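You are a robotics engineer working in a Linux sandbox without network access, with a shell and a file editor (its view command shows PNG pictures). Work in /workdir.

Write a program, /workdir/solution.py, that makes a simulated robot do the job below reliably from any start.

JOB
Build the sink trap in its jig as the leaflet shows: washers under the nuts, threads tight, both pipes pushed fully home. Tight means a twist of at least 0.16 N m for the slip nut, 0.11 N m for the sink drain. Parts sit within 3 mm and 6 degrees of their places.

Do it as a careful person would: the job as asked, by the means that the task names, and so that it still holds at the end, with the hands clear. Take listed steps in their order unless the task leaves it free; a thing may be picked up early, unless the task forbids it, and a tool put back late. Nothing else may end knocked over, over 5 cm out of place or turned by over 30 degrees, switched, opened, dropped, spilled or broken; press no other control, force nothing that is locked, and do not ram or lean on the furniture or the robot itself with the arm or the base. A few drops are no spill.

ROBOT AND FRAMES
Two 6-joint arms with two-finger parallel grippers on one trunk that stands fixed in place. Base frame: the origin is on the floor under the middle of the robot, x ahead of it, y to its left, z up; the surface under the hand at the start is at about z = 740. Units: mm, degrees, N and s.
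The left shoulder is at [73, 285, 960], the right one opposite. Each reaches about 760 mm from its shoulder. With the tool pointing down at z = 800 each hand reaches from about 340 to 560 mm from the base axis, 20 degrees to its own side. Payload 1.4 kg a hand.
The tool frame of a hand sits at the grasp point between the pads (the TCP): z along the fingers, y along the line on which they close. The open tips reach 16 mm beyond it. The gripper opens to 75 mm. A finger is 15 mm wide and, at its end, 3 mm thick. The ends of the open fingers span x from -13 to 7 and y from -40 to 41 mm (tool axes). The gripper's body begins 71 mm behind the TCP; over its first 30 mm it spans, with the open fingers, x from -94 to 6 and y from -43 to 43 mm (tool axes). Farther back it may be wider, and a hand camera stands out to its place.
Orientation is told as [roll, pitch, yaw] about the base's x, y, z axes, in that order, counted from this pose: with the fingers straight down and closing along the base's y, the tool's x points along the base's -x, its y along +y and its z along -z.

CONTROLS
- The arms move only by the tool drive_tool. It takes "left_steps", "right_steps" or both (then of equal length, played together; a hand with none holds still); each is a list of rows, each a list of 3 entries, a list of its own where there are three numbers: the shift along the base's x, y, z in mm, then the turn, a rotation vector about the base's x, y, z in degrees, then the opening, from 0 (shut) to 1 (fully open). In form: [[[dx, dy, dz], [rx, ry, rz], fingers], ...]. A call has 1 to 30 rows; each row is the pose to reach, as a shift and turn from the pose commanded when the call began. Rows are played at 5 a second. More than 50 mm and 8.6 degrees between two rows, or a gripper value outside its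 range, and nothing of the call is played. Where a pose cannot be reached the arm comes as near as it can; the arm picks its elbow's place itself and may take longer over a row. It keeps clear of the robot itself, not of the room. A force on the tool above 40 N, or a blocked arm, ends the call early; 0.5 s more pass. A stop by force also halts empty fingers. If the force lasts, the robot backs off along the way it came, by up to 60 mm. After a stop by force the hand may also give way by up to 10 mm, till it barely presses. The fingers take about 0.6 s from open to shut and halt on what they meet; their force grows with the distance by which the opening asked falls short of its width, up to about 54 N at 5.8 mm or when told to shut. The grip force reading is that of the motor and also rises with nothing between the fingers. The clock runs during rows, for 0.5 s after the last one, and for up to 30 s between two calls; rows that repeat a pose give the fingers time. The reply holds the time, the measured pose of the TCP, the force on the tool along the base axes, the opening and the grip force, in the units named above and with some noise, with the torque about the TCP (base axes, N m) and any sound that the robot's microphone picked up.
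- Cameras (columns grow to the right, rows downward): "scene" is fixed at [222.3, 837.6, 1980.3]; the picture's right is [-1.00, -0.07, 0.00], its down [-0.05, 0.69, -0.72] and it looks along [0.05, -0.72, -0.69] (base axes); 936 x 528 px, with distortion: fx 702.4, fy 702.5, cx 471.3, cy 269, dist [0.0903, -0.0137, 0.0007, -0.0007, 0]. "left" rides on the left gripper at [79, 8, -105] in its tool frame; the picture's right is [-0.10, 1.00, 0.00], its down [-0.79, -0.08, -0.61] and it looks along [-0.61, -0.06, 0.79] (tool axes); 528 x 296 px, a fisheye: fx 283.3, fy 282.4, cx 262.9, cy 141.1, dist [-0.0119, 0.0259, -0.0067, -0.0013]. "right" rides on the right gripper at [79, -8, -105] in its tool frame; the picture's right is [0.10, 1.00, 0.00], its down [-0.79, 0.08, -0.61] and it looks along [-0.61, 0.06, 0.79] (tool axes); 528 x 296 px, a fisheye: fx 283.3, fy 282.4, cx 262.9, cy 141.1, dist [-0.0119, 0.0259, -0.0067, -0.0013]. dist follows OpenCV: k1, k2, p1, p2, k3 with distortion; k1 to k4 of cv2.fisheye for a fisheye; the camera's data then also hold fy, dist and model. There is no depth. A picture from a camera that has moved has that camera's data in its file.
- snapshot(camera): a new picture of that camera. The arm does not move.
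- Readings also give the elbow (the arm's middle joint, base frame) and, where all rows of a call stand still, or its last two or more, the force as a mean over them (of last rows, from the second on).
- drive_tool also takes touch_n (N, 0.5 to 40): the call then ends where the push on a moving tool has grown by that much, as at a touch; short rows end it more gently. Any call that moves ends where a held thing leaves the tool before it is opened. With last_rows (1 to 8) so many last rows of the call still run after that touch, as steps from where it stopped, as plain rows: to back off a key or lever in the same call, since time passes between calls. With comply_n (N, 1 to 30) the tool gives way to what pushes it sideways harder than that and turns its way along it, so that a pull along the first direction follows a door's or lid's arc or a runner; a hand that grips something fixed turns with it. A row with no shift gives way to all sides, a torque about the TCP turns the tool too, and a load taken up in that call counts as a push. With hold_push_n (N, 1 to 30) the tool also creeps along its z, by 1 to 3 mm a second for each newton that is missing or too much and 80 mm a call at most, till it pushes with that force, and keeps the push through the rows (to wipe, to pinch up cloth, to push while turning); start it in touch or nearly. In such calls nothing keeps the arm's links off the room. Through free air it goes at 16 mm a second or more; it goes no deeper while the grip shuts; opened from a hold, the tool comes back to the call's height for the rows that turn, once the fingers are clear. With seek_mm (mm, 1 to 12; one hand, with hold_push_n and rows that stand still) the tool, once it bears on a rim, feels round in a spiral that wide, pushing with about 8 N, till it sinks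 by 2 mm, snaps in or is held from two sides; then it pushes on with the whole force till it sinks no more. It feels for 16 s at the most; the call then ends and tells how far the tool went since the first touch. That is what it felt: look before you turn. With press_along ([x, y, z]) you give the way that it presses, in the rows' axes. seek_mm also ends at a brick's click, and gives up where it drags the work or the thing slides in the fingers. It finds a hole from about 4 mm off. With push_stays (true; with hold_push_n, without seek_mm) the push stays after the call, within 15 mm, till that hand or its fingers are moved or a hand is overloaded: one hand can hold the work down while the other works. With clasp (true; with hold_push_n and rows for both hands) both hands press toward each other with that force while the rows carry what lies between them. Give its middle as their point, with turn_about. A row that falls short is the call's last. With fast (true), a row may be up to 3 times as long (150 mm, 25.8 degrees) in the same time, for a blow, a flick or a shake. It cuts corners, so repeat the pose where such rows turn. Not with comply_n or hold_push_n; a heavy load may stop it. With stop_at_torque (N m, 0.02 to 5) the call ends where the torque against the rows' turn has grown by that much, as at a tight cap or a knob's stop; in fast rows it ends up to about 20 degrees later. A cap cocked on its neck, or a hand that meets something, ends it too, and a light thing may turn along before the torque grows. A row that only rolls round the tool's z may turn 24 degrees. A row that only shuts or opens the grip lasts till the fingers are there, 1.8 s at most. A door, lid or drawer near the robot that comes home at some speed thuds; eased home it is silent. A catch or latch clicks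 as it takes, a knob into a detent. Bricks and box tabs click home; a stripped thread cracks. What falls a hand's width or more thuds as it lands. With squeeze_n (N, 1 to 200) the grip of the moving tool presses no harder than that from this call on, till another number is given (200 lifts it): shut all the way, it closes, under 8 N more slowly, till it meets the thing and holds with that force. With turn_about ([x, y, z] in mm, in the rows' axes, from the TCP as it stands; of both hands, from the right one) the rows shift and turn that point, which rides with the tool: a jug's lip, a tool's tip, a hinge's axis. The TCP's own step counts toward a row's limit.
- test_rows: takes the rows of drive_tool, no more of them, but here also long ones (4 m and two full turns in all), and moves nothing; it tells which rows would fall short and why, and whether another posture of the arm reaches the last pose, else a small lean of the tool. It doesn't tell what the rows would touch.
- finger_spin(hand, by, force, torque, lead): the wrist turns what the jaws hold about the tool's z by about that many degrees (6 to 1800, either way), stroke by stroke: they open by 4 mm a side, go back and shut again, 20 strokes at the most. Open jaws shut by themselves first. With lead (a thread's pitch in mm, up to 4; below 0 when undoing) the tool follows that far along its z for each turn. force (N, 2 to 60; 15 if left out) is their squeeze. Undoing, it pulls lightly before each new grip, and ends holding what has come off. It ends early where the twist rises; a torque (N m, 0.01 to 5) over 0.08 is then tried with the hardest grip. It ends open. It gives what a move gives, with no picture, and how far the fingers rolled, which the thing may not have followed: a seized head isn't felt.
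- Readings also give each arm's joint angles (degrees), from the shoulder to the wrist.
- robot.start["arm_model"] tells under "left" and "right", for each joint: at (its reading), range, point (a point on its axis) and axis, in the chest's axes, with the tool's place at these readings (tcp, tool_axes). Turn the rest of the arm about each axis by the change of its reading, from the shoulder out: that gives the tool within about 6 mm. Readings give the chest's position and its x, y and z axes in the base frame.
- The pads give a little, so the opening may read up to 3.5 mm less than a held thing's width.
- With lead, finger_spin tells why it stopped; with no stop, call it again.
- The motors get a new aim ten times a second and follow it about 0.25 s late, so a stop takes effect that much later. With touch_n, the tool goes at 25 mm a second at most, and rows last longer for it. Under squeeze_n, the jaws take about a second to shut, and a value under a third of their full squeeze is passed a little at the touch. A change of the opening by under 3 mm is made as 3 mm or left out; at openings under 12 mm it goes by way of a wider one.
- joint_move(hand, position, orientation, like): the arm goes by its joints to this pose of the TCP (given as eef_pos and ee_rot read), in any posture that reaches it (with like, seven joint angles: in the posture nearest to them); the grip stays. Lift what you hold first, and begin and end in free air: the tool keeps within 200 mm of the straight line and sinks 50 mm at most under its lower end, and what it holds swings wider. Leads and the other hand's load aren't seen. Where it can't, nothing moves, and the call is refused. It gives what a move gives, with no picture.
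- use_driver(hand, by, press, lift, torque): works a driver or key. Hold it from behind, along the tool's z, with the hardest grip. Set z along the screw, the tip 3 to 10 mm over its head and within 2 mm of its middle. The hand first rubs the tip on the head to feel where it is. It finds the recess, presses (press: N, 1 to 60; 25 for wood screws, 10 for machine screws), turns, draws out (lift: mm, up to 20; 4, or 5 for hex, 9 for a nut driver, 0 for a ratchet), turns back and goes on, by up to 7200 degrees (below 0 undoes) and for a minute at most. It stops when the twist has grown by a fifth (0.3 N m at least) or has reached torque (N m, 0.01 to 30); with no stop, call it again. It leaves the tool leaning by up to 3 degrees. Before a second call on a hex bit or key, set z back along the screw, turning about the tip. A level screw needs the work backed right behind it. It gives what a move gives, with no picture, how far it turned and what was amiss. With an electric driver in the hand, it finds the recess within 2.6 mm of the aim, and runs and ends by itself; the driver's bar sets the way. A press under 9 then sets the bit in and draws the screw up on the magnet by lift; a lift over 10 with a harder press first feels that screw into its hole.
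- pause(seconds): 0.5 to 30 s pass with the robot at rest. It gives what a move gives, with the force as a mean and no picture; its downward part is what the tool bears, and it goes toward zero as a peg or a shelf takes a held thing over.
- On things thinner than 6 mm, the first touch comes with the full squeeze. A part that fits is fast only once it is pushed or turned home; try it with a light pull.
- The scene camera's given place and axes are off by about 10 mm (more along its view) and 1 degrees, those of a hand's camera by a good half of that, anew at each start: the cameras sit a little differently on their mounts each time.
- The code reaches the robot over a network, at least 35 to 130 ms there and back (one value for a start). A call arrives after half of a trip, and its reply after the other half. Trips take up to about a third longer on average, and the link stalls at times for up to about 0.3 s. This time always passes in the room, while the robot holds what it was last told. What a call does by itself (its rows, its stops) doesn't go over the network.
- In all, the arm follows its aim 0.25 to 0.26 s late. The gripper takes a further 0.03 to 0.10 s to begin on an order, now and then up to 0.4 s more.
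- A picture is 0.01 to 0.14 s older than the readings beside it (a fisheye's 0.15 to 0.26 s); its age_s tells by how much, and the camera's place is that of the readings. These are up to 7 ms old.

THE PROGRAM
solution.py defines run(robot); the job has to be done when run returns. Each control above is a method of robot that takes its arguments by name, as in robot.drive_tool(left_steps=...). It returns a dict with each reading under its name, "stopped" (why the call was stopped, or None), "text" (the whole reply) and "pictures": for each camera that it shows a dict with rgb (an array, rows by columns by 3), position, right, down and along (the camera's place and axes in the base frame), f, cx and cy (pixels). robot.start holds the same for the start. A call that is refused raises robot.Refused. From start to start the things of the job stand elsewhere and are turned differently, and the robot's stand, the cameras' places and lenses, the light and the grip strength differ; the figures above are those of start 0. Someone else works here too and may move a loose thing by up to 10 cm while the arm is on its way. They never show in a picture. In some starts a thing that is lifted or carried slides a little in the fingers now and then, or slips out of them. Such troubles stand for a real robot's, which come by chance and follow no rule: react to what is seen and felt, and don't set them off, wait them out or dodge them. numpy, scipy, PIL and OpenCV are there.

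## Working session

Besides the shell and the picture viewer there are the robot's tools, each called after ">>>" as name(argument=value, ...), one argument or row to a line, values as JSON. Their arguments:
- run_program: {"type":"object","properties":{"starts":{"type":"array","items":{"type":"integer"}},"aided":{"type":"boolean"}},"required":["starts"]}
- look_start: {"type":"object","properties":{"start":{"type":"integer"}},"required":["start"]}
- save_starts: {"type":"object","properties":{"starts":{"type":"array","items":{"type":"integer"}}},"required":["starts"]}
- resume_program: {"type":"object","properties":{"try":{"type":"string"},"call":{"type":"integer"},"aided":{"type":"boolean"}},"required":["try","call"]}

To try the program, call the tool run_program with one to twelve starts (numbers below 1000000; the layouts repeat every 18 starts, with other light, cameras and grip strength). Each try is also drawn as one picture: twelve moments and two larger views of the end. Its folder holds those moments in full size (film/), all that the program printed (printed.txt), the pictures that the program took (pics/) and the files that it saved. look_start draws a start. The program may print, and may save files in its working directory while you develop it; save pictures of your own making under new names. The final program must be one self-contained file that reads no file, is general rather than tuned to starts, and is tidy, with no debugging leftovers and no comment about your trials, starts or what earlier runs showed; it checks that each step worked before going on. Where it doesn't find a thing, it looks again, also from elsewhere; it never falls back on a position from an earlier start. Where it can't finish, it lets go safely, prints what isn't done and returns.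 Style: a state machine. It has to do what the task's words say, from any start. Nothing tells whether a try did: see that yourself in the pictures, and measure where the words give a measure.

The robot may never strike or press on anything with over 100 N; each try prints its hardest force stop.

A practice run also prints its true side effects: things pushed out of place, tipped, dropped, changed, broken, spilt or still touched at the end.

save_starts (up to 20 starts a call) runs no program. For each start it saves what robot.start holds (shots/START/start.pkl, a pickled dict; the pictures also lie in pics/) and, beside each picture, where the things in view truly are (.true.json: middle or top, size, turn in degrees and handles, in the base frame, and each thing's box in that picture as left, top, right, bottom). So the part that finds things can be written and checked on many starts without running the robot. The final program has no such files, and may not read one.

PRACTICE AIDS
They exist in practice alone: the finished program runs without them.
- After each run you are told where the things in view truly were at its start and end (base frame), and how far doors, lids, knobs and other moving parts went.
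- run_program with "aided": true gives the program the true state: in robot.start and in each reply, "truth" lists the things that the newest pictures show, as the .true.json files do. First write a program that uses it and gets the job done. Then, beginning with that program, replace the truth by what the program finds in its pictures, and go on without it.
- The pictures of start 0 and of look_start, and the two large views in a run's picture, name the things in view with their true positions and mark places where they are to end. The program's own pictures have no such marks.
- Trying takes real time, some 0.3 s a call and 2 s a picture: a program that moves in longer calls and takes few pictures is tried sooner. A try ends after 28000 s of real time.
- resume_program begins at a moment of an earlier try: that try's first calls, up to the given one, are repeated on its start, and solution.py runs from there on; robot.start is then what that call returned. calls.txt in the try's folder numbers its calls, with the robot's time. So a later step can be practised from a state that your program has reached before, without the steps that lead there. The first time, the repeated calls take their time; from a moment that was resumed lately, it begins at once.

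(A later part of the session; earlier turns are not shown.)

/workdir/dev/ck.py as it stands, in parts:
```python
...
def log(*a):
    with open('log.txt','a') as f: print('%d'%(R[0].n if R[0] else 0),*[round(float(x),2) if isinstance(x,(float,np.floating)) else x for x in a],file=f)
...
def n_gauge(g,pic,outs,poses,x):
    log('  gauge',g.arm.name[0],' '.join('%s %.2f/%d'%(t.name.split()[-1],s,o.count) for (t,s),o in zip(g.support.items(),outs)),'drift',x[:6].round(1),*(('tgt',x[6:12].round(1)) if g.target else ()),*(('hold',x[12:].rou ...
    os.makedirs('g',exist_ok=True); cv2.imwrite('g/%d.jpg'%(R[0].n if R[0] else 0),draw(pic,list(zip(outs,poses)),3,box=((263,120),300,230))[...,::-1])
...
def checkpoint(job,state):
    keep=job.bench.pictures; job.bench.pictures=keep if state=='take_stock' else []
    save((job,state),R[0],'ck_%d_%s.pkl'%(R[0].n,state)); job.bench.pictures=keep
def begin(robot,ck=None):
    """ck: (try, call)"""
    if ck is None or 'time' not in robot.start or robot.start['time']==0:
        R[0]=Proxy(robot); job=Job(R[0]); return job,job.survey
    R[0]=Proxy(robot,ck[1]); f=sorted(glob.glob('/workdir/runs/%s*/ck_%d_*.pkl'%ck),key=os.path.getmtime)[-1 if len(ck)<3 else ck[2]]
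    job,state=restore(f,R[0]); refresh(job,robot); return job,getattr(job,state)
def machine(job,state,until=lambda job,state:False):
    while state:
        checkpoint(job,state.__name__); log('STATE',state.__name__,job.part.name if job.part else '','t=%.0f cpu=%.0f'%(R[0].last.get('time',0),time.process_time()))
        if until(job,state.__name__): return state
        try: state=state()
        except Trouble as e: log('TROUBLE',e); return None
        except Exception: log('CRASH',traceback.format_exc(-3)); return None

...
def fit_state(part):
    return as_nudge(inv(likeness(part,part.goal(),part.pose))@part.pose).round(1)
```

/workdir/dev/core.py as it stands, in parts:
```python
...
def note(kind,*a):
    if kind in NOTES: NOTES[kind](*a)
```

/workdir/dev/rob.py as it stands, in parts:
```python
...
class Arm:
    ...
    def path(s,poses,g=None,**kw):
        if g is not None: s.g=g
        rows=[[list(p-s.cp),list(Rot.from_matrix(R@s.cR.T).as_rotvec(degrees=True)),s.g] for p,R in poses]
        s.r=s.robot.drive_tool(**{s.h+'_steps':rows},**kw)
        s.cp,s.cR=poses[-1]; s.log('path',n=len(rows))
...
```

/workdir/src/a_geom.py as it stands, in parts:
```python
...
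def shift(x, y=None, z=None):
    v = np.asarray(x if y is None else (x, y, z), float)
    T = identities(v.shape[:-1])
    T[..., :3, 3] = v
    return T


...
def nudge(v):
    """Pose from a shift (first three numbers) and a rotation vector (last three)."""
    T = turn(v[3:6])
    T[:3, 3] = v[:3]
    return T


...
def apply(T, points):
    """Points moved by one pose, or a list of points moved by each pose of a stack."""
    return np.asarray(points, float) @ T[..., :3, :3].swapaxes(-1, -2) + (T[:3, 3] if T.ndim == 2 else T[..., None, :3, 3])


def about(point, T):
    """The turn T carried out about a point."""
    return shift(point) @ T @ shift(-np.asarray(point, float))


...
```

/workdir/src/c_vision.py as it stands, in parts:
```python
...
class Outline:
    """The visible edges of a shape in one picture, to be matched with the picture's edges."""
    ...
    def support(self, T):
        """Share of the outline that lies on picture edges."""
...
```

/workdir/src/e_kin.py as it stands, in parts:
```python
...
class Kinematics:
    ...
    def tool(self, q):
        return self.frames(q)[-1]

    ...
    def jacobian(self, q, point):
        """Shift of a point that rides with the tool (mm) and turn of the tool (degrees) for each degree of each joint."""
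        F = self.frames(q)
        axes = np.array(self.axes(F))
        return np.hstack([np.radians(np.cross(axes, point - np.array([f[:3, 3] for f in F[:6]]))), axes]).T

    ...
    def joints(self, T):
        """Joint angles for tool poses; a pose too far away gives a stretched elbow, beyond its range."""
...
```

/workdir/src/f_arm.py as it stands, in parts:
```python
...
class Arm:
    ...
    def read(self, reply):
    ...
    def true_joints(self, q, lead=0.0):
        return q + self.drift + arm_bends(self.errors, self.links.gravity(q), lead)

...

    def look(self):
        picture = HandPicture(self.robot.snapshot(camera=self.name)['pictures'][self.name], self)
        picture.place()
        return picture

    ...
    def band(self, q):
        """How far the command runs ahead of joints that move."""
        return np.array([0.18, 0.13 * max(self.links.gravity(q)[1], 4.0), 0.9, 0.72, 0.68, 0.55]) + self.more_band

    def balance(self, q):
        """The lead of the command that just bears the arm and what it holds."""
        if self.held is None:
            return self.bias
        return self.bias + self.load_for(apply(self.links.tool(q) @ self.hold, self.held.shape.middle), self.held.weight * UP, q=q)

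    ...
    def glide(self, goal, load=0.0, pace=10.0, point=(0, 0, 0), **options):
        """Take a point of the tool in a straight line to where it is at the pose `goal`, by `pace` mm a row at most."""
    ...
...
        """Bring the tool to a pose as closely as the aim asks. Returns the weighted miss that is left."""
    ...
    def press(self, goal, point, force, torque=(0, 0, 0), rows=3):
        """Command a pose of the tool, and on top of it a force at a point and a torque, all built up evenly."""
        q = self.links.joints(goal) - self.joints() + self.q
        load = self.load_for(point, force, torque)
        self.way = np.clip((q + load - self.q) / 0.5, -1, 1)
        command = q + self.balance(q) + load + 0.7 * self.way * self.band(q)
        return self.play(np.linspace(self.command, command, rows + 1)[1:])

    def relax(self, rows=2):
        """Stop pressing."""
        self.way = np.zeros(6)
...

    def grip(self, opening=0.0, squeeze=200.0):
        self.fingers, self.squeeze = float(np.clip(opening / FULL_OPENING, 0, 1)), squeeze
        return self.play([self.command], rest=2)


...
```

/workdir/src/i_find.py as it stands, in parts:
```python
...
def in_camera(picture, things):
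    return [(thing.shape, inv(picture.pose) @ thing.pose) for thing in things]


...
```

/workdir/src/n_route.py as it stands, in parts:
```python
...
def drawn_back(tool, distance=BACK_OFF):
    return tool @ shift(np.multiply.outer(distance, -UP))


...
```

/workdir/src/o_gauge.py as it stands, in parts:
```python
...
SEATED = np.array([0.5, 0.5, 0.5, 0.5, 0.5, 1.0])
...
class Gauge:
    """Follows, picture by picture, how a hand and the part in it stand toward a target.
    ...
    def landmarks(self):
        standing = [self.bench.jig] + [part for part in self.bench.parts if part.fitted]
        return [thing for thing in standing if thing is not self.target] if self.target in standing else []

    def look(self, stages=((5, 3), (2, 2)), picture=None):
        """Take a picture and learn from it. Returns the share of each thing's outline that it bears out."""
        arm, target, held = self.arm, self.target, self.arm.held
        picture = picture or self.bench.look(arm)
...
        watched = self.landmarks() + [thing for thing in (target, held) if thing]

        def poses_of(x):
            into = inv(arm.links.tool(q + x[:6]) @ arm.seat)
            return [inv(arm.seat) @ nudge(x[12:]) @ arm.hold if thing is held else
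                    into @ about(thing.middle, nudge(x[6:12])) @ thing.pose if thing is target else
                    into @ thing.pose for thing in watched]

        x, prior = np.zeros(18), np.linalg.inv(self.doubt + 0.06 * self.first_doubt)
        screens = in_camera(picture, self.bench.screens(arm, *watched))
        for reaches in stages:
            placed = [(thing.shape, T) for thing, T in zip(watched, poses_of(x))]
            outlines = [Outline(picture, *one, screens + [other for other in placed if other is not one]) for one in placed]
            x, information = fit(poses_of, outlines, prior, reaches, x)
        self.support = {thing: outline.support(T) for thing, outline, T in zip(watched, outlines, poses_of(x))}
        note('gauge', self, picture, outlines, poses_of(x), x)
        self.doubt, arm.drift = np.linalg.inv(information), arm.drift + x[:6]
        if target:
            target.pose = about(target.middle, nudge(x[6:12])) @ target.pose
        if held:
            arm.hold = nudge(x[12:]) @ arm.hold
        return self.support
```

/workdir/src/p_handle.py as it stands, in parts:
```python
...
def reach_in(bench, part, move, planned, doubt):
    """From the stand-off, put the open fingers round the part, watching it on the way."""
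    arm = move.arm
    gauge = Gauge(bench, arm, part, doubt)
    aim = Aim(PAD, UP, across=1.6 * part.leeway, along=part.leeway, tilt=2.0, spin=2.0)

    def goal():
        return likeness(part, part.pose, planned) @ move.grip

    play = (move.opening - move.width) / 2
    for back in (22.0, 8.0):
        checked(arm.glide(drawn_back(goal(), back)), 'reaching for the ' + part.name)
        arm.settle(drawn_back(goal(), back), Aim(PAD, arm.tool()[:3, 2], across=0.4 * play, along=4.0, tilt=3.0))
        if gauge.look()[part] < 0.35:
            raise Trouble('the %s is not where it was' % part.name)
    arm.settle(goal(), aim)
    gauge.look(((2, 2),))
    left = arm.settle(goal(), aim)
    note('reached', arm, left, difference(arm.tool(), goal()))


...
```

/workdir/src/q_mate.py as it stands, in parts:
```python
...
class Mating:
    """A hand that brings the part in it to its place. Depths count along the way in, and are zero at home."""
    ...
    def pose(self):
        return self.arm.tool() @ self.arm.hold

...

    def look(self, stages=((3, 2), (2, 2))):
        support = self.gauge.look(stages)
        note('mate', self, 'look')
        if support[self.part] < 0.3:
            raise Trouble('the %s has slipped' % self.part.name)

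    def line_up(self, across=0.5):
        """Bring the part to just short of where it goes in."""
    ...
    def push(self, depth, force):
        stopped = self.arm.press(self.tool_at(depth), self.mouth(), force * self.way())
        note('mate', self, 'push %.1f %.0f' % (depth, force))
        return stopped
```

```bash
cd /workdir; python - <<'E'
p='src/o_gauge.py'; s=open(p).read()
a=s.index("    def look(")
s=s[:a]+'''    def look(self, wide=False):
        """Take a picture and learn from it. Returns the share of each thing's outline that it bears out."""
        arm, target, held = self.arm, self.target, self.arm.held
        picture = self.bench.look(arm)
        q = arm.true_joints(picture.q, picture.lead)
        watched = self.landmarks() + [thing for thing in (target, held) if thing]
        screens = in_camera(picture, self.bench.screens(arm, *watched))

        def poses_of(x):
            into = inv(arm.links.tool(q + x[:6]) @ arm.seat)
            return [inv(arm.seat) @ nudge(x[12:]) @ arm.hold if thing is held else
                    into @ about(thing.middle, nudge(x[6:12])) @ thing.pose if thing is target else
                    into @ thing.pose for thing in watched]

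        def outlines_at(x):
            placed = [(thing.shape, T) for thing, T in zip(watched, poses_of(x))]
            return [Outline(picture, *one, screens + [other for other in placed if other is not one]) for one in placed]

        def attempt(outlines, reaches, forgetting):
            prior = np.linalg.inv(self.doubt + forgetting * self.first_doubt)
            x, _ = fit(poses_of, outlines, prior, reaches)
            outlines = outlines_at(x)
            x, information = fit(poses_of, outlines, prior, (2, 2), x)
            return {thing: outline.support(T) for thing, outline, T in zip(watched, outlines, poses_of(x))}, x, information, outlines

        first = outlines_at(np.zeros(18))
        attempts = [attempt(first, (4, 3), 0.06)]
        if wide or any(support < 0.88 * self.support.get(thing, 1.0) for thing, support in attempts[0][0].items()):
            attempts += [attempt(first, reaches, 1.0) for reaches in ((7, 5, 3), (12, 9, 6, 4))]
        scores = [np.mean(list(one[0].values())) - 0.03 * k for k, one in enumerate(attempts)]
        self.support, x, information, outlines = attempts[np.argmax(scores)]
        note('gauge', self, picture, outlines, poses_of(x), x)
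        self.doubt, arm.drift = np.linalg.inv(information), arm.drift + x[:6]
        if target:
            target.pose = about(target.middle, nudge(x[6:12])) @ target.pose
        if held:
            arm.hold = nudge(x[12:]) @ arm.hold
        return self.support
'''
s=s.replace("def look(self, wide=False)","def look(self)").replace("if wide or any(","if any(")
open(p,'w').write(s)
import re
for p in ('src/p_handle.py','src/q_mate.py'):
    s=open(p).read()
    s=re.sub(r"look\(\(\(.*?\)\)\)","look()",s).replace("look(((2, 2),))","look()").replace("def look(self, stages=((3, 2), (2, 2))):","def look(self):").replace("gauge.look(stages)","gauge.look()")
    open(p,'w').write(s)
p='dev/ck.py'; s=open(p).read()
s=s.replace("""    log('  gauge',g.arm.name[0]""","""    log('#gauge',g.arm.name[0]""")
s+='''
def wrench(a,point,way=0.):
    """force and torque that the tool exerts, from the leads"""
    J=a.links.jacobian(a.joints(),point); A=np.hstack([np.degrees(J[:3].T)/1000,J[3:].T])
    return np.linalg.solve(A,STIFFNESS*(a.command-a.q-a.balance(a.q)-way*a.band(a.q)))
'''
open(p,'w').write(s)
E
grep -n "look(" src/p_handle.py src/q_mate.py; ls runs/029_start3/*.pkl | tail -3
cat > solution.py <<'E'
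import sys; sys.path.insert(0,'/workdir/dev')
from ck import *
def washer(job,m):
    b=job.bench; a=job.move.arm; part=job.part
    for d,F in ((1,0),(3,3)): m.push(d,F)
    m.look(); a.relax()
    part.pose=m.pose(); part.fitted=True; T=a.tool()
    a.grip(job.move.opening); a.held=None
    g=Gauge(b,a,part,2*SEATED); 
    a.glide(shift(0,0,12)@T); g.look(); log('released',fit_state(part))
    a.grip(33.5); low=(4.5,0,15.8)
    tip=lambda z: shift(apply(part.pose,(0,0,9.8+z))-apply(T,low))@T
    for k in range(2): a.settle(tip(4),Aim(low,UP,.5,1.5)); g.look()
    log('width',a.opening)
    for F in (0,4,8,14):
        a.press(tip(-1),apply(a.tool(),low),-F*UP); g.look(); log('press',F,fit_state(part),apply(inv(part.pose)@a.tool(),low).round(1),a.force)
    a.relax(); a.glide(drawn_back(a.tool())); g.look(); log('pressed',fit_state(part))
def place(job):
    b=job.bench; a=job.move.arm; part=job.part
    m=Mating(b,part,job.move); m.line_up(.5)
    if part.shape is WASHER: washer(job,m); return job.choose
    job.m=m; checkpoint(job,'place')
Job.place=place
def run(robot):
    job,state=begin(robot,('029_start3',241))
    def first(): washer(job,job.m); return job.choose
    machine(job,first)
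E
```

```text
src/p_handle.py:35:        if gauge.look()[part] < 0.35:
src/p_handle.py:38:    gauge.look()
src/p_handle.py:58:    if arm.opening < arm.width - 9 or Gauge(bench, arm).look()[part] < 0.35:
src/p_handle.py:74:    score, pose = bench.judge(part, part.pose, [bench.look(arm)])
src/p_handle.py:92:    Gauge(bench, taker, part, HANDED).look()
src/q_mate.py:38:    def look(self):
src/q_mate.py:39:        support = self.gauge.look()
src/q_mate.py:49:        self.look()
src/q_mate.py:51:        self.look()
src/q_mate.py:54:            self.look()
runs/029_start3/ck_223_plan.pkl
runs/029_start3/ck_241_place.pkl
runs/029_start3/ck_68_take_stock.pkl
```

>>> resume_program(
  try="029_start3",
  call=241,
)

```text
start 3: the program ran to its end; ended at 688 s after 171 calls; force stops 0; side effects: tr nut1 is still touched; picture: runs/030_start3/film.png
truly, at the start (base frame, mm): trap bend middle [462.0, 214.0, 760.0], turned -86.0 degrees; slip washer middle [400.0, -109.0, 767.0], turned -110.0 degrees; slip washer middle [375.0, -175.0, 767.0], turned -110.0 degrees; wall flange middle [515.0, 473.0, 748.0], turned 51.0 degrees; tailpiece gasket middle [351.0, -241.0, 767.0], turned -110.0 degrees; drain strainer middle [650.0, -163.0, 757.0], turned -48.0 degrees; slip nut middle [326.0, 272.0, 750.0], turned 149.0 degrees; slip nut middle [370.0, 443.0, 750.0], turned 153.0 degrees; chrome tailpiece middle [613.0, -283.0, 756.0], turned 68.0 degrees; wall arm middle [467.0, -449.0, 756.0], turned -23.0 degrees; sink drain middle [591.0, 356.0, 759.0], turned -114.0 degrees; peg board middle [407.0, -192.0, 757.0], turned -110.0 degrees
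truly, at the end (base frame, mm): trap bend middle [510.0, 25.0, 817.0], turned -90.0 degrees; slip washer middle [509.0, -17.0, 860.0], turned -112.0 degrees; slip washer middle [508.0, 59.0, 886.0], turned -82.0 degrees; wall flange middle [515.0, 473.0, 748.0], turned 51.0 degrees; tailpiece gasket middle [351.0, -241.0, 767.0], turned -110.0 degrees; drain strainer middle [650.0, -163.0, 757.0], turned -48.0 degrees; slip nut middle [326.0, 272.0, 750.0], turned 149.0 degrees; slip nut middle [507.0, 62.0, 902.0], turned 91.0 degrees; chrome tailpiece middle [613.0, -283.0, 756.0], turned 68.0 degrees; wall arm middle [467.0, -449.0, 756.0], turned -23.0 degrees; sink drain middle [591.0, 356.0, 759.0], turned -114.0 degrees; trap leaflet middle [768.0, 150.0, 873.0], turned -90.0 degrees; peg board middle [407.0, -192.0, 757.0], turned -110.0 degrees
```

```bash
cd /workdir; grep -v "#\|STATE" runs/030*/log.txt | cut -c1-150
```

```text
242    push 1.0 0 depth 1.4 side 0.5 tilt 0.4 F [ 4. -2.  0.] w 37.1
243    push 3.0 3 depth 1.4 side 1.5 tilt 0.1 F [ 1. -1.  5.] w 37.1
244    look depth 2.0 side 0.4 tilt 0.5 F [ 1. -1.  5.] w 37.1
248 released [-1.2  0.  -2.3 -0.6  1.2 -0. ]
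267 width 33.1
269 press 0 [-1.4  0.1 -1.9 -0.7  1.2 -0. ] [ 1.2 -0.1 10.3] [ 4.8 -1.7  1.7]
271 press 4 [-2.6  0.6 -3.5 -0.9  0.2 -0. ] [ 0.6 -2.6  9.6] [ 2.8 -1.2  4.4]
273 press 8 [-3.4  0.5 -4.9 -0.9  0.1  0. ] [-1.9 -4.6  6. ] [-1.4  1.   8.1]
275 press 14 [-4.   0.5 -5.4 -0.7  0.3 -0. ] [-1.1 -4.7  6.2] [ 2.4  0.2 16.8]
278 pressed [-3.8  0.3 -5.5 -0.7  0.4 -0. ]
278 PLAN slip washer pick r z15 t22 j3=116 o22 | place r z15 t22 j3=54 o22
282   spotted slip washer 0.81 [-0.8  1.5  0.9  0.6 -0.4 -0. ]
301   reached 0.99 [-0.2 -0.1 -0.7 -0.6  0.5  0. ]
302   closed 37.1 38 6.6
304 PLAN slip washer place r z16 t23 j3=54 o22
308    look depth -24.3 side 5.0 tilt 2.9 F [-2. -2.  0.] w 37.1
317    look depth -8.6 side 2.7 tilt 9.8 F [0. 2. 0.] w 37.1
326    look depth -3.4 side 2.6 tilt 9.5 F [-1. -0. -1.] w 37.1
335    look depth -5.7 side 1.5 tilt 9.3 F [-2.  0. -0.] w 37.1
343    look depth -6.7 side 0.3 tilt 10.2 F [-4. -2. -1.] w 37.1
344    push 1.0 0 depth 2.3 side 2.5 tilt 0.7 F [5. 3. 1.] w 37.1
345    push 3.0 3 depth 1.2 side 1.8 tilt 0.3 F [ 2. -0.  6.] w 37.1
346    look depth 0.6 side 2.5 tilt 3.5 F [ 2. -0.  6.] w 37.1
350 released [ 0.8  0.7 -1.2  2.2 -0.7 -0. ]
367 width 33.9
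369 press 0 [ 1.2  1.  -0.5  1.4 -1.5  0. ] [-0.2  1.4  9. ] [5.2 2.8 2.1]
371 press 4 [ 1.1  0.  -1.6  1.7 -1.1 -0. ] [ 1.9 -0.6  9.1] [-0.2 -0.5  4.8]
373 press 8 [ 1.1 -0.2 -1.7  1.3 -1.3  0. ] [ 1.8 -0.2  8.8] [ 1.3 -0.3 10.2]
375 press 14 [ 1.1 -0.1 -2.   1.1 -1.4  0. ] [ 2.2 -0.4  8.7] [-1.2 -1.6 15.1]
378 pressed [ 1.7 -0.  -2.7  1.3 -1.6  0. ]
378 PLAN slip nut pick l z16 t22 j3=131 o22 | place l z16 t23 j3=67 o22
382   spotted slip nut 0.83 [-1.9  1.3  1.6  1.3 -1.1 -0.1]
389   reached 0.67 [ 1.1 -0.2  0.7 -0.2  0.5  0. ]
390   closed 49.9 51 58.9
392 PLAN slip nut place l z15 t24 j3=69 o22
395    look depth -26.5 side 2.0 tilt 0.9 F [1. 2. 2.] w 49.9
403    look depth -18.4 side 1.1 tilt 0.9 F [-3.  2. -2.] w 49.9
412    look depth -13.0 side 0.5 tilt 1.5 F [-3.  2. -1.] w 49.9
```

```bash
cd /workdir; ls; wc -l src/*.py dev/ck.py dev/core.py; cat solution.py
```

```text
dev
pics
runs
shots
solution.py
src
start0
   147 src/a_geom.py
   188 src/b_shapes.py
   209 src/c_vision.py
    57 src/d_hand.py
    83 src/e_kin.py
   245 src/f_arm.py
    62 src/g_models.py
   110 src/h_calibrate.py
   193 src/i_find.py
   133 src/j_space.py
    67 src/k_parts.py
   296 src/m_bench.py
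   167 src/n_route.py
    64 src/o_gauge.py
   110 src/p_handle.py
    61 src/q_mate.py
    53 src/r_job.py
    76 dev/ck.py
    47 dev/core.py
  2368 total
import sys; sys.path.insert(0,'/workdir/dev')
from ck import *
def washer(job,m):
    b=job.bench; a=job.move.arm; part=job.part
    for d,F in ((1,0),(3,3)): m.push(d,F)
    m.look(); a.relax()
    part.pose=m.pose(); part.fitted=True; T=a.tool()
    a.grip(job.move.opening); a.held=None
    g=Gauge(b,a,part,2*SEATED); 
    a.glide(shift(0,0,12)@T); g.look(); log('released',fit_state(part))
    a.grip(33.5); low=(4.5,0,15.8)
    tip=lambda z: shift(apply(part.pose,(0,0,9.8+z))-apply(T,low))@T
    for k in range(2): a.settle(tip(4),Aim(low,UP,.5,1.5)); g.look()
    log('width',a.opening)
    for F in (0,4,8,14):
        a.press(tip(-1),apply(a.tool(),low),-F*UP); g.look(); log('press',F,fit_state(part),apply(inv(part.pose)@a.tool(),low).round(1),a.force)
    a.relax(); a.glide(drawn_back(a.tool())); g.look(); log('pressed',fit_state(part))
def place(job):
    b=job.bench; a=job.move.arm; part=job.part
    m=Mating(b,part,job.move); m.line_up(.5)
    if part.shape is WASHER: washer(job,m); return job.choose
    job.m=m; checkpoint(job,'place')
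Job.place=place
def run(robot):
    job,state=begin(robot,('029_start3',241))
    def first(): washer(job,job.m); return job.choose
    machine(job,first)
```

```bash
cd /workdir; cat src/a_geom.py src/e_kin.py src/f_arm.py
```

```text
import collections
import copy
import functools
import heapq
import itertools

import cv2
import numpy as np
from scipy.optimize import least_squares
from scipy.spatial import ConvexHull
from scipy.spatial.distance import cdist
from scipy.spatial.transform import Rotation

cv2.setNumThreads(1)

# ---------------------------------------------------------------- geometry
# Lengths are mm, angles degrees, poses 4 x 4 matrices (or stacks of them).

TABLE_Z = 740.0
UP = np.array([0.0, 0.0, 1.0])
IDENTITY = np.eye(4)


def unit(v):
    v = np.asarray(v, float)
    return v / (np.linalg.norm(v, axis=-1, keepdims=True) + 1e-12)


def norm(v):
    return float(np.linalg.norm(v))


def wrap(angle):
    return (angle + 180.0) % 360.0 - 180.0


def heading(v):
    return float(np.degrees(np.arctan2(v[1], v[0])))


def angle_between(a, b):
    return float(np.degrees(np.arccos(np.clip(unit(a) @ unit(b), -1, 1))))


def identities(shape):
    T = np.empty(shape + (4, 4))
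    T[...] = IDENTITY
    return T


def shift(x, y=None, z=None):
    v = np.asarray(x if y is None else (x, y, z), float)
    T = identities(v.shape[:-1])
    T[..., :3, 3] = v
    return T


def axis_turn(i, j, angle):
    angle = np.radians(angle)
    T = identities(np.shape(angle))
    T[..., i, i] = T[..., j, j] = np.cos(angle)
    T[..., j, i] = np.sin(angle)
    T[..., i, j] = -T[..., j, i]
    return T


def rot_x(angle):
    return axis_turn(1, 2, angle)


def rot_y(angle):
    return axis_turn(2, 0, angle)


def rot_z(angle):
    return axis_turn(0, 1, angle)


def turn(vector):
    T = np.eye(4)
    T[:3, :3] = cv2.Rodrigues(np.radians(np.asarray(vector, float)))[0]
    return T


def turn_vector(T):
    return Rotation.from_matrix(T[:3, :3]).as_rotvec(degrees=True)


def nudge(v):
    """Pose from a shift (first three numbers) and a rotation vector (last three)."""
    T = turn(v[3:6])
    T[:3, 3] = v[:3]
    return T


def as_nudge(T):
    """Inverse of nudge, for turns well under 90 degrees."""
    v = (T[..., [2, 0, 1], [1, 2, 0]] - T[..., [1, 2, 0], [2, 0, 1]]) / 2
    sine = np.sqrt(np.sum(v * v, -1)) + 1e-12
    angle = np.degrees(np.arctan2(sine, (T[..., 0, 0] + T[..., 1, 1] + T[..., 2, 2] - 1) / 2))
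    return np.concatenate([T[..., :3, 3], v * (angle / sine)[..., None]], -1)


def inv(T):
    back = identities(T.shape[:-2])
    back[..., :3, :3] = T[..., :3, :3].swapaxes(-1, -2)
    back[..., :3, 3:] = -back[..., :3, :3] @ T[..., :3, 3:]
    return back


def apply(T, points):
    """Points moved by one pose, or a list of points moved by each pose of a stack."""
    return np.asarray(points, float) @ T[..., :3, :3].swapaxes(-1, -2) + (T[:3, 3] if T.ndim == 2 else T[..., None, :3, 3])


def about(point, T):
    """The turn T carried out about a point."""
    return shift(point) @ T @ shift(-np.asarray(point, float))


def swing(a, b):
    """The least turn that takes direction a to direction b."""
    axis = np.cross(unit(a), unit(b))
    if norm(axis) < 1e-9:
        axis = np.cross(a, [1.0, 0.1, 0.0])
    return turn(unit(axis) * angle_between(a, b))


def difference(A, B):
    """Shift and rotation vector, in base axes, that lead from pose A to pose B."""
    return np.concatenate([B[:3, 3] - A[:3, 3], turn_vector(B @ inv(A))])


def displaced(T, v):
    moved = turn(v[3:6]) @ T
    moved[:3, 3] = T[:3, 3] + v[:3]
    return moved


def blend(A, B, share):
    return displaced(A, difference(A, B) * share)


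def spun(pose, like):
    """A pose turned about its own z till it is as much like another as it can be."""
    M = inv(pose) @ like
    return pose @ rot_z(np.degrees(np.arctan2(M[1, 0] - M[0, 1], M[0, 0] + M[1, 1])))


# ---------------------------------------------------------------- arm kinematics

TOOL_DOWN = np.diag([-1.0, 1.0, -1.0, 1.0])
JOINT_LOW = np.array([-148.0, -88.0, 22.0, -88.0, 3.0, -118.0])
JOINT_HIGH = np.array([173.0, 118.0, 175.0, 88.0, 177.0, 118.0])
WRIST_TO_TCP = np.array([44.0, 0.0, 166.3])
UPPER_ARM, FOREARM, WRIST_LINK = 264.0, np.array([-60.0, 0.0, 245.0]), 74.0
STIFFNESS = np.radians([80.0, 80.0, 80.0, 10.0, 10.0, 10.0])  # N m per degree


class Kinematics:
    """One arm's links. side is +1 for the right arm and -1 for its mirror image, the left one."""

    def __init__(self, side):
        self.side = side
        self.base = np.array([60.0, -300.0 * side, 960.0])

    def frames(self, q):
        s, q = self.side, np.moveaxis(np.asarray(q, float), -1, 0)
        F = [shift(self.base) @ rot_z(s * q[0])]
        for link in (shift(20, 0, 0) @ rot_y(q[1]), shift(0, 0, UPPER_ARM) @ rot_y(q[2]), shift(FOREARM) @ rot_y(q[3]),
                     shift(0, 0, WRIST_LINK) @ rot_x(s * (q[4] - 90)), rot_z(s * q[5]), shift(WRIST_TO_TCP)):
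            F.append(F[-1] @ link)
        return F

    def tool(self, q):
        return self.frames(q)[-1]

    def axes(self, F):
        signs = (self.side, 1, 1, 1, self.side, self.side)
        return [sign * f[..., :3, column] for f, sign, column in zip(F, signs, (2, 1, 1, 1, 0, 2))]

    def jacobian(self, q, point):
        """Shift of a point that rides with the tool (mm) and turn of the tool (degrees) for each degree of each joint."""
        F = self.frames(q)
        axes = np.array(self.axes(F))
        return np.hstack([np.radians(np.cross(axes, point - np.array([f[:3, 3] for f in F[:6]]))), axes]).T

    def gravity(self, q):
        """Rough torque of the arm's weight on each joint, N m."""
        F = self.frames(q)
        masses = ((1, 1.3, (0, 0, 132, 1)), (2, 1.0, (-50, 0, 130, 1)), (3, 0.45, (0, 0, 55, 1)), (5, 1.0, (10, 0, 60, 1)))
        middles = [(k, mass, F[k] @ middle) for k, mass, middle in masses]
        torques = []
        for j, axis in enumerate(self.axes(F)):
            moment = sum(mass * (middle - F[j][..., 3]) for k, mass, middle in middles if k >= j)
            torques.append(9.81e-3 * (axis[..., 1] * moment[..., 0] - axis[..., 0] * moment[..., 1]))
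        return np.stack(torques, -1)

    def joints(self, T):
        """Joint angles for tool poses; a pose too far away gives a stretched elbow, beyond its range."""
        s = self.side
        wrist = T[..., :3, 3] - T[..., :3, :3] @ WRIST_TO_TCP - self.base
        azimuth = np.degrees(np.arctan2(wrist[..., 1], wrist[..., 0]))
        M = rot_z(-azimuth) @ T
        sway = np.degrees(np.arcsin(np.clip(-M[..., 1, 2], -1, 1)))
        pitch = (np.degrees(np.arctan2(M[..., 0, 2], M[..., 2, 2])) + 60) % 360 - 60
        roll = np.degrees(np.arctan2(M[..., 1, 0], M[..., 1, 1]))
        r = np.hypot(wrist[..., 0], wrist[..., 1]) - 20 - WRIST_LINK * np.sin(np.radians(pitch))
        z = wrist[..., 2] - WRIST_LINK * np.cos(np.radians(pitch))
        a, b = UPPER_ARM, norm(FOREARM)
        cosine = (r * r + z * z - a * a - b * b) / (2 * a * b)
        bend = np.arccos(np.clip(cosine, -1, 1))
        shoulder = np.degrees(np.arctan2(r, z) - np.arctan2(b * np.sin(bend), a + b * np.cos(bend)))
        elbow = np.degrees(bend + np.arctan2(-FOREARM[0], FOREARM[2])) - 100 * np.maximum(cosine - 1, 0)
        return np.stack([s * azimuth, shoulder, elbow, pitch - shoulder - elbow, 90 + s * sway, s * roll], -1)


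def joint_margin(q):
    return np.minimum(q - JOINT_LOW, JOINT_HIGH - q).min(-1)


# How an arm truly stands differs from its readings by joint offsets, by the give of its gears under the
# motors' torque, and by their play.
ARM_ERROR_SPREAD = np.array([2.5] * 6 + [0.02, 0.03, 0.04, 0.3, 0.3, 0.2] + [0.08, 0.02, 0.02, 0.05, 0.06, 0.06])


def arm_bends(errors, gravity, lead):
    give, play = errors[6:12] + [0.06, 0.06, 0.06, 0.5, 0.5, 0.5], errors[12:] + [0.08, 0, 0, 0, 0.02, 0.02]
    torque = gravity - [0, 9, 5, 0, 0, 0] - STIFFNESS * lead
    return errors[:6] + give * torque - play * np.clip(np.divide(lead, [0.25, 1.2, 0.8, 0.7, 0.7, 0.5]), -1, 1)


# ---------------------------------------------------------------- moving an arm

HOME = np.array([0.0, -12.0, 97.0, 70.0, 90.0, 0.0])
JOINT_SETS = np.array([[(k >> j) & 1 for j in range(6)] for k in range(64)], float)


class Trouble(Exception):
    """A step did not work out; the message says how."""


class Arm:
    """One arm. Its joints stick within a dead band round their command, so it is commanded joint by joint."""
    JERK = np.array([0.1, 0.15, 0.25, 0.12, 0.1, 0.1])

    def __init__(self, robot, name, arms):
        self.robot, self.name, self.arms = robot, name, arms
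        self.side = 1 if name == 'right' else -1
        self.links = Kinematics(self.side)
        self.errors, self.drift = np.zeros(len(ARM_ERROR_SPREAD)), np.zeros(6)
        self.seat = nominal_seat(self.side)
        self.fingers, self.squeeze = 1.0, 200.0
        self.held, self.hold, self.width = None, IDENTITY, 0.0
        self.bias, self.more_band, self.more_tap = np.array([0, 0.07, -0.2, 0, 0, 0]), np.zeros(6), np.zeros((2, 6))
        self.way = np.zeros(6)
        self.read(robot.start)
        self.command, self.in_step = self.q, False

    @property
    def other(self):
        return next(arm for arm in self.arms if arm is not self)

    def read(self, reply):
        told = shift(reply[self.name + '_eef_pos'])
        told[:3, :3] = Rotation.from_euler('xyz', reply[self.name + '_ee_rot'], degrees=True).as_matrix()
        q, noise = np.delete(np.array(reply[self.name + '_joint angles'], float), 2), np.repeat([0.05, 0.03], 3)
        miss, J = difference(self.links.tool(q), told @ TOOL_DOWN) / noise, self.links.jacobian(q, told[:3, 3]) / noise[:, None]
        self.q = q + np.linalg.solve(J.T @ J + np.eye(6) / 0.03 ** 2, J.T @ miss)
        self.opening = float(reply[self.name + '_gripper_width'])
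        self.force = np.array(reply[self.name + '_contact_force'], float)

    def call(self, control, **arguments):
        reply = getattr(self.robot, control)(**arguments)
        for arm in self.arms:
            arm.read(reply)
        return reply

    # -- where the hand is

    def true_joints(self, q, lead=0.0):
        return q + self.drift + arm_bends(self.errors, self.links.gravity(q), lead)

    def joints(self):
        """How the joints truly stand now."""
        return self.true_joints(self.q, self.command - self.q)

    def tool(self):
        return self.links.tool(self.joints())

    def readings_for(self, q):
        """The readings at which the joints truly stand at q."""
        return 2 * q - self.true_joints(q, self.balance(q))

    def look(self):
        picture = HandPicture(self.robot.snapshot(camera=self.name)['pictures'][self.name], self)
        picture.place()
        return picture

    # -- commands

    def band(self, q):
        """How far the command runs ahead of joints that move."""
        return np.array([0.18, 0.13 * max(self.links.gravity(q)[1], 4.0), 0.9, 0.72, 0.68, 0.55]) + self.more_band

    def balance(self, q):
        """The lead of the command that just bears the arm and what it holds."""
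        if self.held is None:
            return self.bias
        return self.bias + self.load_for(apply(self.links.tool(q) @ self.hold, self.held.shape.middle), self.held.weight * UP, q=q)

    def load_for(self, point, force, torque=(0, 0, 0), q=None):
        """The further lead with which the tool exerts a force (N) at a point, and a torque (N m)."""
        J = self.links.jacobian(self.q if q is None else q, point)
        return (np.degrees(np.asarray(force) @ J[:3]) / 1000 + np.asarray(torque) @ J[3:]) / STIFFNESS

    def learn_lag(self, slid):
        """Learn from joints that have just slid through free air."""
        surprise = slid * np.clip(self.command - self.q - self.balance(self.q) - self.way * self.band(self.q), -0.8, 0.8)
        note('lag', self, slid)
        self.bias = self.bias + 0.15 * surprise
        self.more_band = np.clip(self.more_band + 0.1 * self.way * surprise, -0.4, 0.8)

    def row_count(self, a, b):
        """How many rows it takes at least to go from one set of joint angles to another."""
        probe = self.links.tool(np.linspace(a, b, 9))
        steps = as_nudge(inv(probe[:-1]) @ probe[1:])
        return 8 * max(np.linalg.norm(steps[:, :3], axis=1).max() / 42, np.linalg.norm(steps[:, 3:], axis=1).max() / 7.8,
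                       np.abs(b - a).max() / 80)

    def rows_to(self, commands):
        rows = [self.command]
        for command in np.clip(commands, JOINT_LOW, JOINT_HIGH):
            rows += list(np.linspace(rows[-1], command, int(self.row_count(rows[-1], command)) + 2)[1:])
        return rows[1:]

    def eased(self, a, b):
        """The way from a to b, begun and ended gently, so that the arm does not swing."""
        count = self.row_count(a, b)
        speeds = np.sin(np.linspace(0, np.pi, int(1.15 * count + 2.2 * np.sqrt(count)) + 4)[1:-1]) ** 1.5
        speeds = np.minimum(speeds, 0.8 if count > 8 else 1.0)
        return list(a + np.outer(np.cumsum(speeds) / speeds.sum(), b - a))

    def play(self, commands, rest=1, **options):
        """Run through joint commands. Returns why the robot stopped early, or None."""
        rows = self.rows_to(list(commands) + [commands[-1]] * rest)
        while rows:
            batch, rows = rows[:30], rows[30:]
            origin = self.links.tool(self.command)
            steps = [difference(origin, T) for T in self.links.tool(np.array(batch))]
            steps = [[step[:3].tolist(), step[3:].tolist(), self.fingers] for step in steps]
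            reply = self.call('drive_tool', squeeze_n=self.squeeze, **{self.name + '_steps': steps}, **options)
            self.command = batch[-1]
            stopped = reply['stopped'] or next((key for key in reply if 'out of reach' in key), None)
            if stopped:
                self.command, self.in_step, self.way = self.q, False, np.zeros(6)
                return stopped
        return None

    def jump(self, q):
        """Go by the robot's own joint move, after which the command is known exactly."""
        T = self.links.tool(q)
        angles = Rotation.from_matrix((T @ TOOL_DOWN)[:3, :3]).as_euler('xyz', degrees=True)
        reply = self.call('joint_move', hand=self.name, position=T[:3, 3].tolist(), orientation=angles.tolist(),
                          like=np.insert(q, 2, 0.0).tolist())
        self.command, self.in_step = (self.q, False) if reply['stopped'] else (np.array(q, float), True)

    def follow(self, path, rest=1, load=0.0, **options):
        """Take the joints along a path, leading each one by its lag. load is added to every command."""
        commands, here, command, way = [], self.q, self.command, self.way
        for q in path:
            moving = np.abs(q - here) > 0.15
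            way = np.where(moving, np.sign(q - here), way)
            command = np.where(moving, q + self.balance(q) + way * self.band(q) + load, command)
            here = np.where(moving, q, here)
            commands.append(command)
        self.way = way
        return self.play(commands, rest, **options)

    def glide(self, goal, load=0.0, pace=10.0, point=(0, 0, 0), **options):
        """Take a point of the tool in a straight line to where it is at the pose `goal`, by `pace` mm a row at most."""
        start, goal = self.tool() @ shift(point), goal @ shift(point)
        way = difference(start, goal)
        count = int(1.5 * max(norm(way[:3]), 2 * norm(way[3:])) / pace) + 2
        poses = np.array([displaced(start, way * share) for share in (1 - np.cos(np.linspace(0, np.pi, count + 1)[1:])) / 2])
        path = self.links.joints(poses @ inv(shift(point))) - self.joints() + self.readings_for(self.joints())
        if joint_margin(path).min() < -1.5:
            raise Trouble('the %s arm cannot reach that far' % self.name)
        return self.follow(path, load=load, **options)

    def tap(self, change, load=0.0):
        """Move joints a little by a short pull, after which none is left on the verge of slipping."""
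        before, way, size = self.joints(), np.sign(change), np.abs(change)
        side, level = (way > 0).astype(int), self.readings_for(before) + self.balance(self.q) + load
        pull = 1.4 * self.band(self.q) + 0.45 + self.more_tap[side, range(6)] + size + 0.5 * (1 - np.exp(-size / 0.7))
        stopped = self.play([level + way * pull, level + change], rest=0)
        moved = way * (self.joints() - before)
        lesson = np.where(moved < 0.06, 0.15 + 0.5 * np.minimum(size, 0.6), 0.6 * np.clip(size - moved, -0.8, 0.5))
        self.more_tap[side, range(6)] = np.clip(self.more_tap[side, range(6)] + np.abs(way) * lesson, -1.2, 1.5)
        self.way = np.zeros(6)
        note('tap', self, change, self.joints() - before)
        return stopped

    def best_change(self, miss, point, weights):
        """The joint changes expected to leave the least weighted miss, given that a joint that moves also jerks."""
        A, b = weights @ self.links.jacobian(self.joints(), point), weights @ miss
        B, noise = A * JOINT_SETS[:, None], np.sum(A * A, 0)
        changes = np.linalg.solve(B.swapaxes(1, 2) @ B + np.diag(0.02 + 0.02 * noise), (b @ B)[..., None])[..., 0] * JOINT_SETS
        left = np.sum((changes @ A.T - b) ** 2, 1) + (0.6 * self.JERK ** 2 * JOINT_SETS + 0.05 * changes ** 2) @ noise
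        return changes[np.argmin(left)]

    def settle(self, goal, aim, tries=8):
        """Bring the tool to a pose as closely as the aim asks. Returns the weighted miss that is left."""
        for attempt in range(tries + 1):
            miss, point = aim.miss(self.tool(), goal)
            left = norm(aim.weights @ miss)
            if left < 1.0 or attempt == tries:
                break
            change = self.best_change(miss, point, aim.weights)
            if not change.any():
                break
            if self.tap(change):
                raise Trouble('the %s hand ran into something' % self.name)
        return left

    def press(self, goal, point, force, torque=(0, 0, 0), rows=3):
        """Command a pose of the tool, and on top of it a force at a point and a torque, all built up evenly."""
        q = self.links.joints(goal) - self.joints() + self.q
        load = self.load_for(point, force, torque)
        self.way = np.clip((q + load - self.q) / 0.5, -1, 1)
        command = q + self.balance(q) + load + 0.7 * self.way * self.band(q)
        return self.play(np.linspace(self.command, command, rows + 1)[1:])

    def relax(self, rows=2):
        """Stop pressing."""
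        self.way = np.zeros(6)
        return self.play(np.linspace(self.command, self.readings_for(self.joints()) + self.balance(self.q), rows + 1)[1:], rest=0)

    def grip(self, opening=0.0, squeeze=200.0):
        self.fingers, self.squeeze = float(np.clip(opening / FULL_OPENING, 0, 1)), squeeze
        return self.play([self.command], rest=2)


class Aim:
    """How exactly a point of the tool is to be placed: across and along an axis, in tilt and in spin about the axis."""

    def __init__(self, point=(0, 0, 0), axis=UP, across=1.0, along=1.0, tilt=1.5, spin=3.0):
        self.point = np.array(point, float)
        on = np.outer(unit(axis), unit(axis))
        self.weights = np.zeros((6, 6))
        self.weights[:3, :3] = on / along + (np.eye(3) - on) / across
        self.weights[3:, 3:] = on / spin + (np.eye(3) - on) / tilt

    def miss(self, tool, goal):
        here = tool @ shift(self.point)
        return difference(here, goal @ shift(self.point)), here[:3, 3]


class HandPicture(Picture):
    """A hand camera's picture, with the state of the arm that took it."""

    def __init__(self, data, arm):
        super().__init__(data)
        self.arm, self.q, self.lead, self.opening = arm, arm.q, arm.command - arm.q, arm.opening
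        self.whole, self.kind, self.other_q = self.free, None, arm.other.q

    def place(self):
        """Work out the camera's pose, and which pixels the gripper covers, from the present calibration."""
        self.tool = self.arm.links.tool(self.arm.true_joints(self.q, self.lead))
        self.pose = self.tool @ self.arm.seat
        covered = np.zeros(self.whole.shape, np.uint8)
        for block in hand_blocks(self.arm.side, self.opening):
            for corners in block[ConvexHull(block, qhull_options='QJ').simplices]:
                self.paint(covered, apply(inv(self.arm.seat), corners), 1)
        self.free = self.whole & (cv2.dilate(covered, np.ones((5, 5), np.uint8)) == 0)
```

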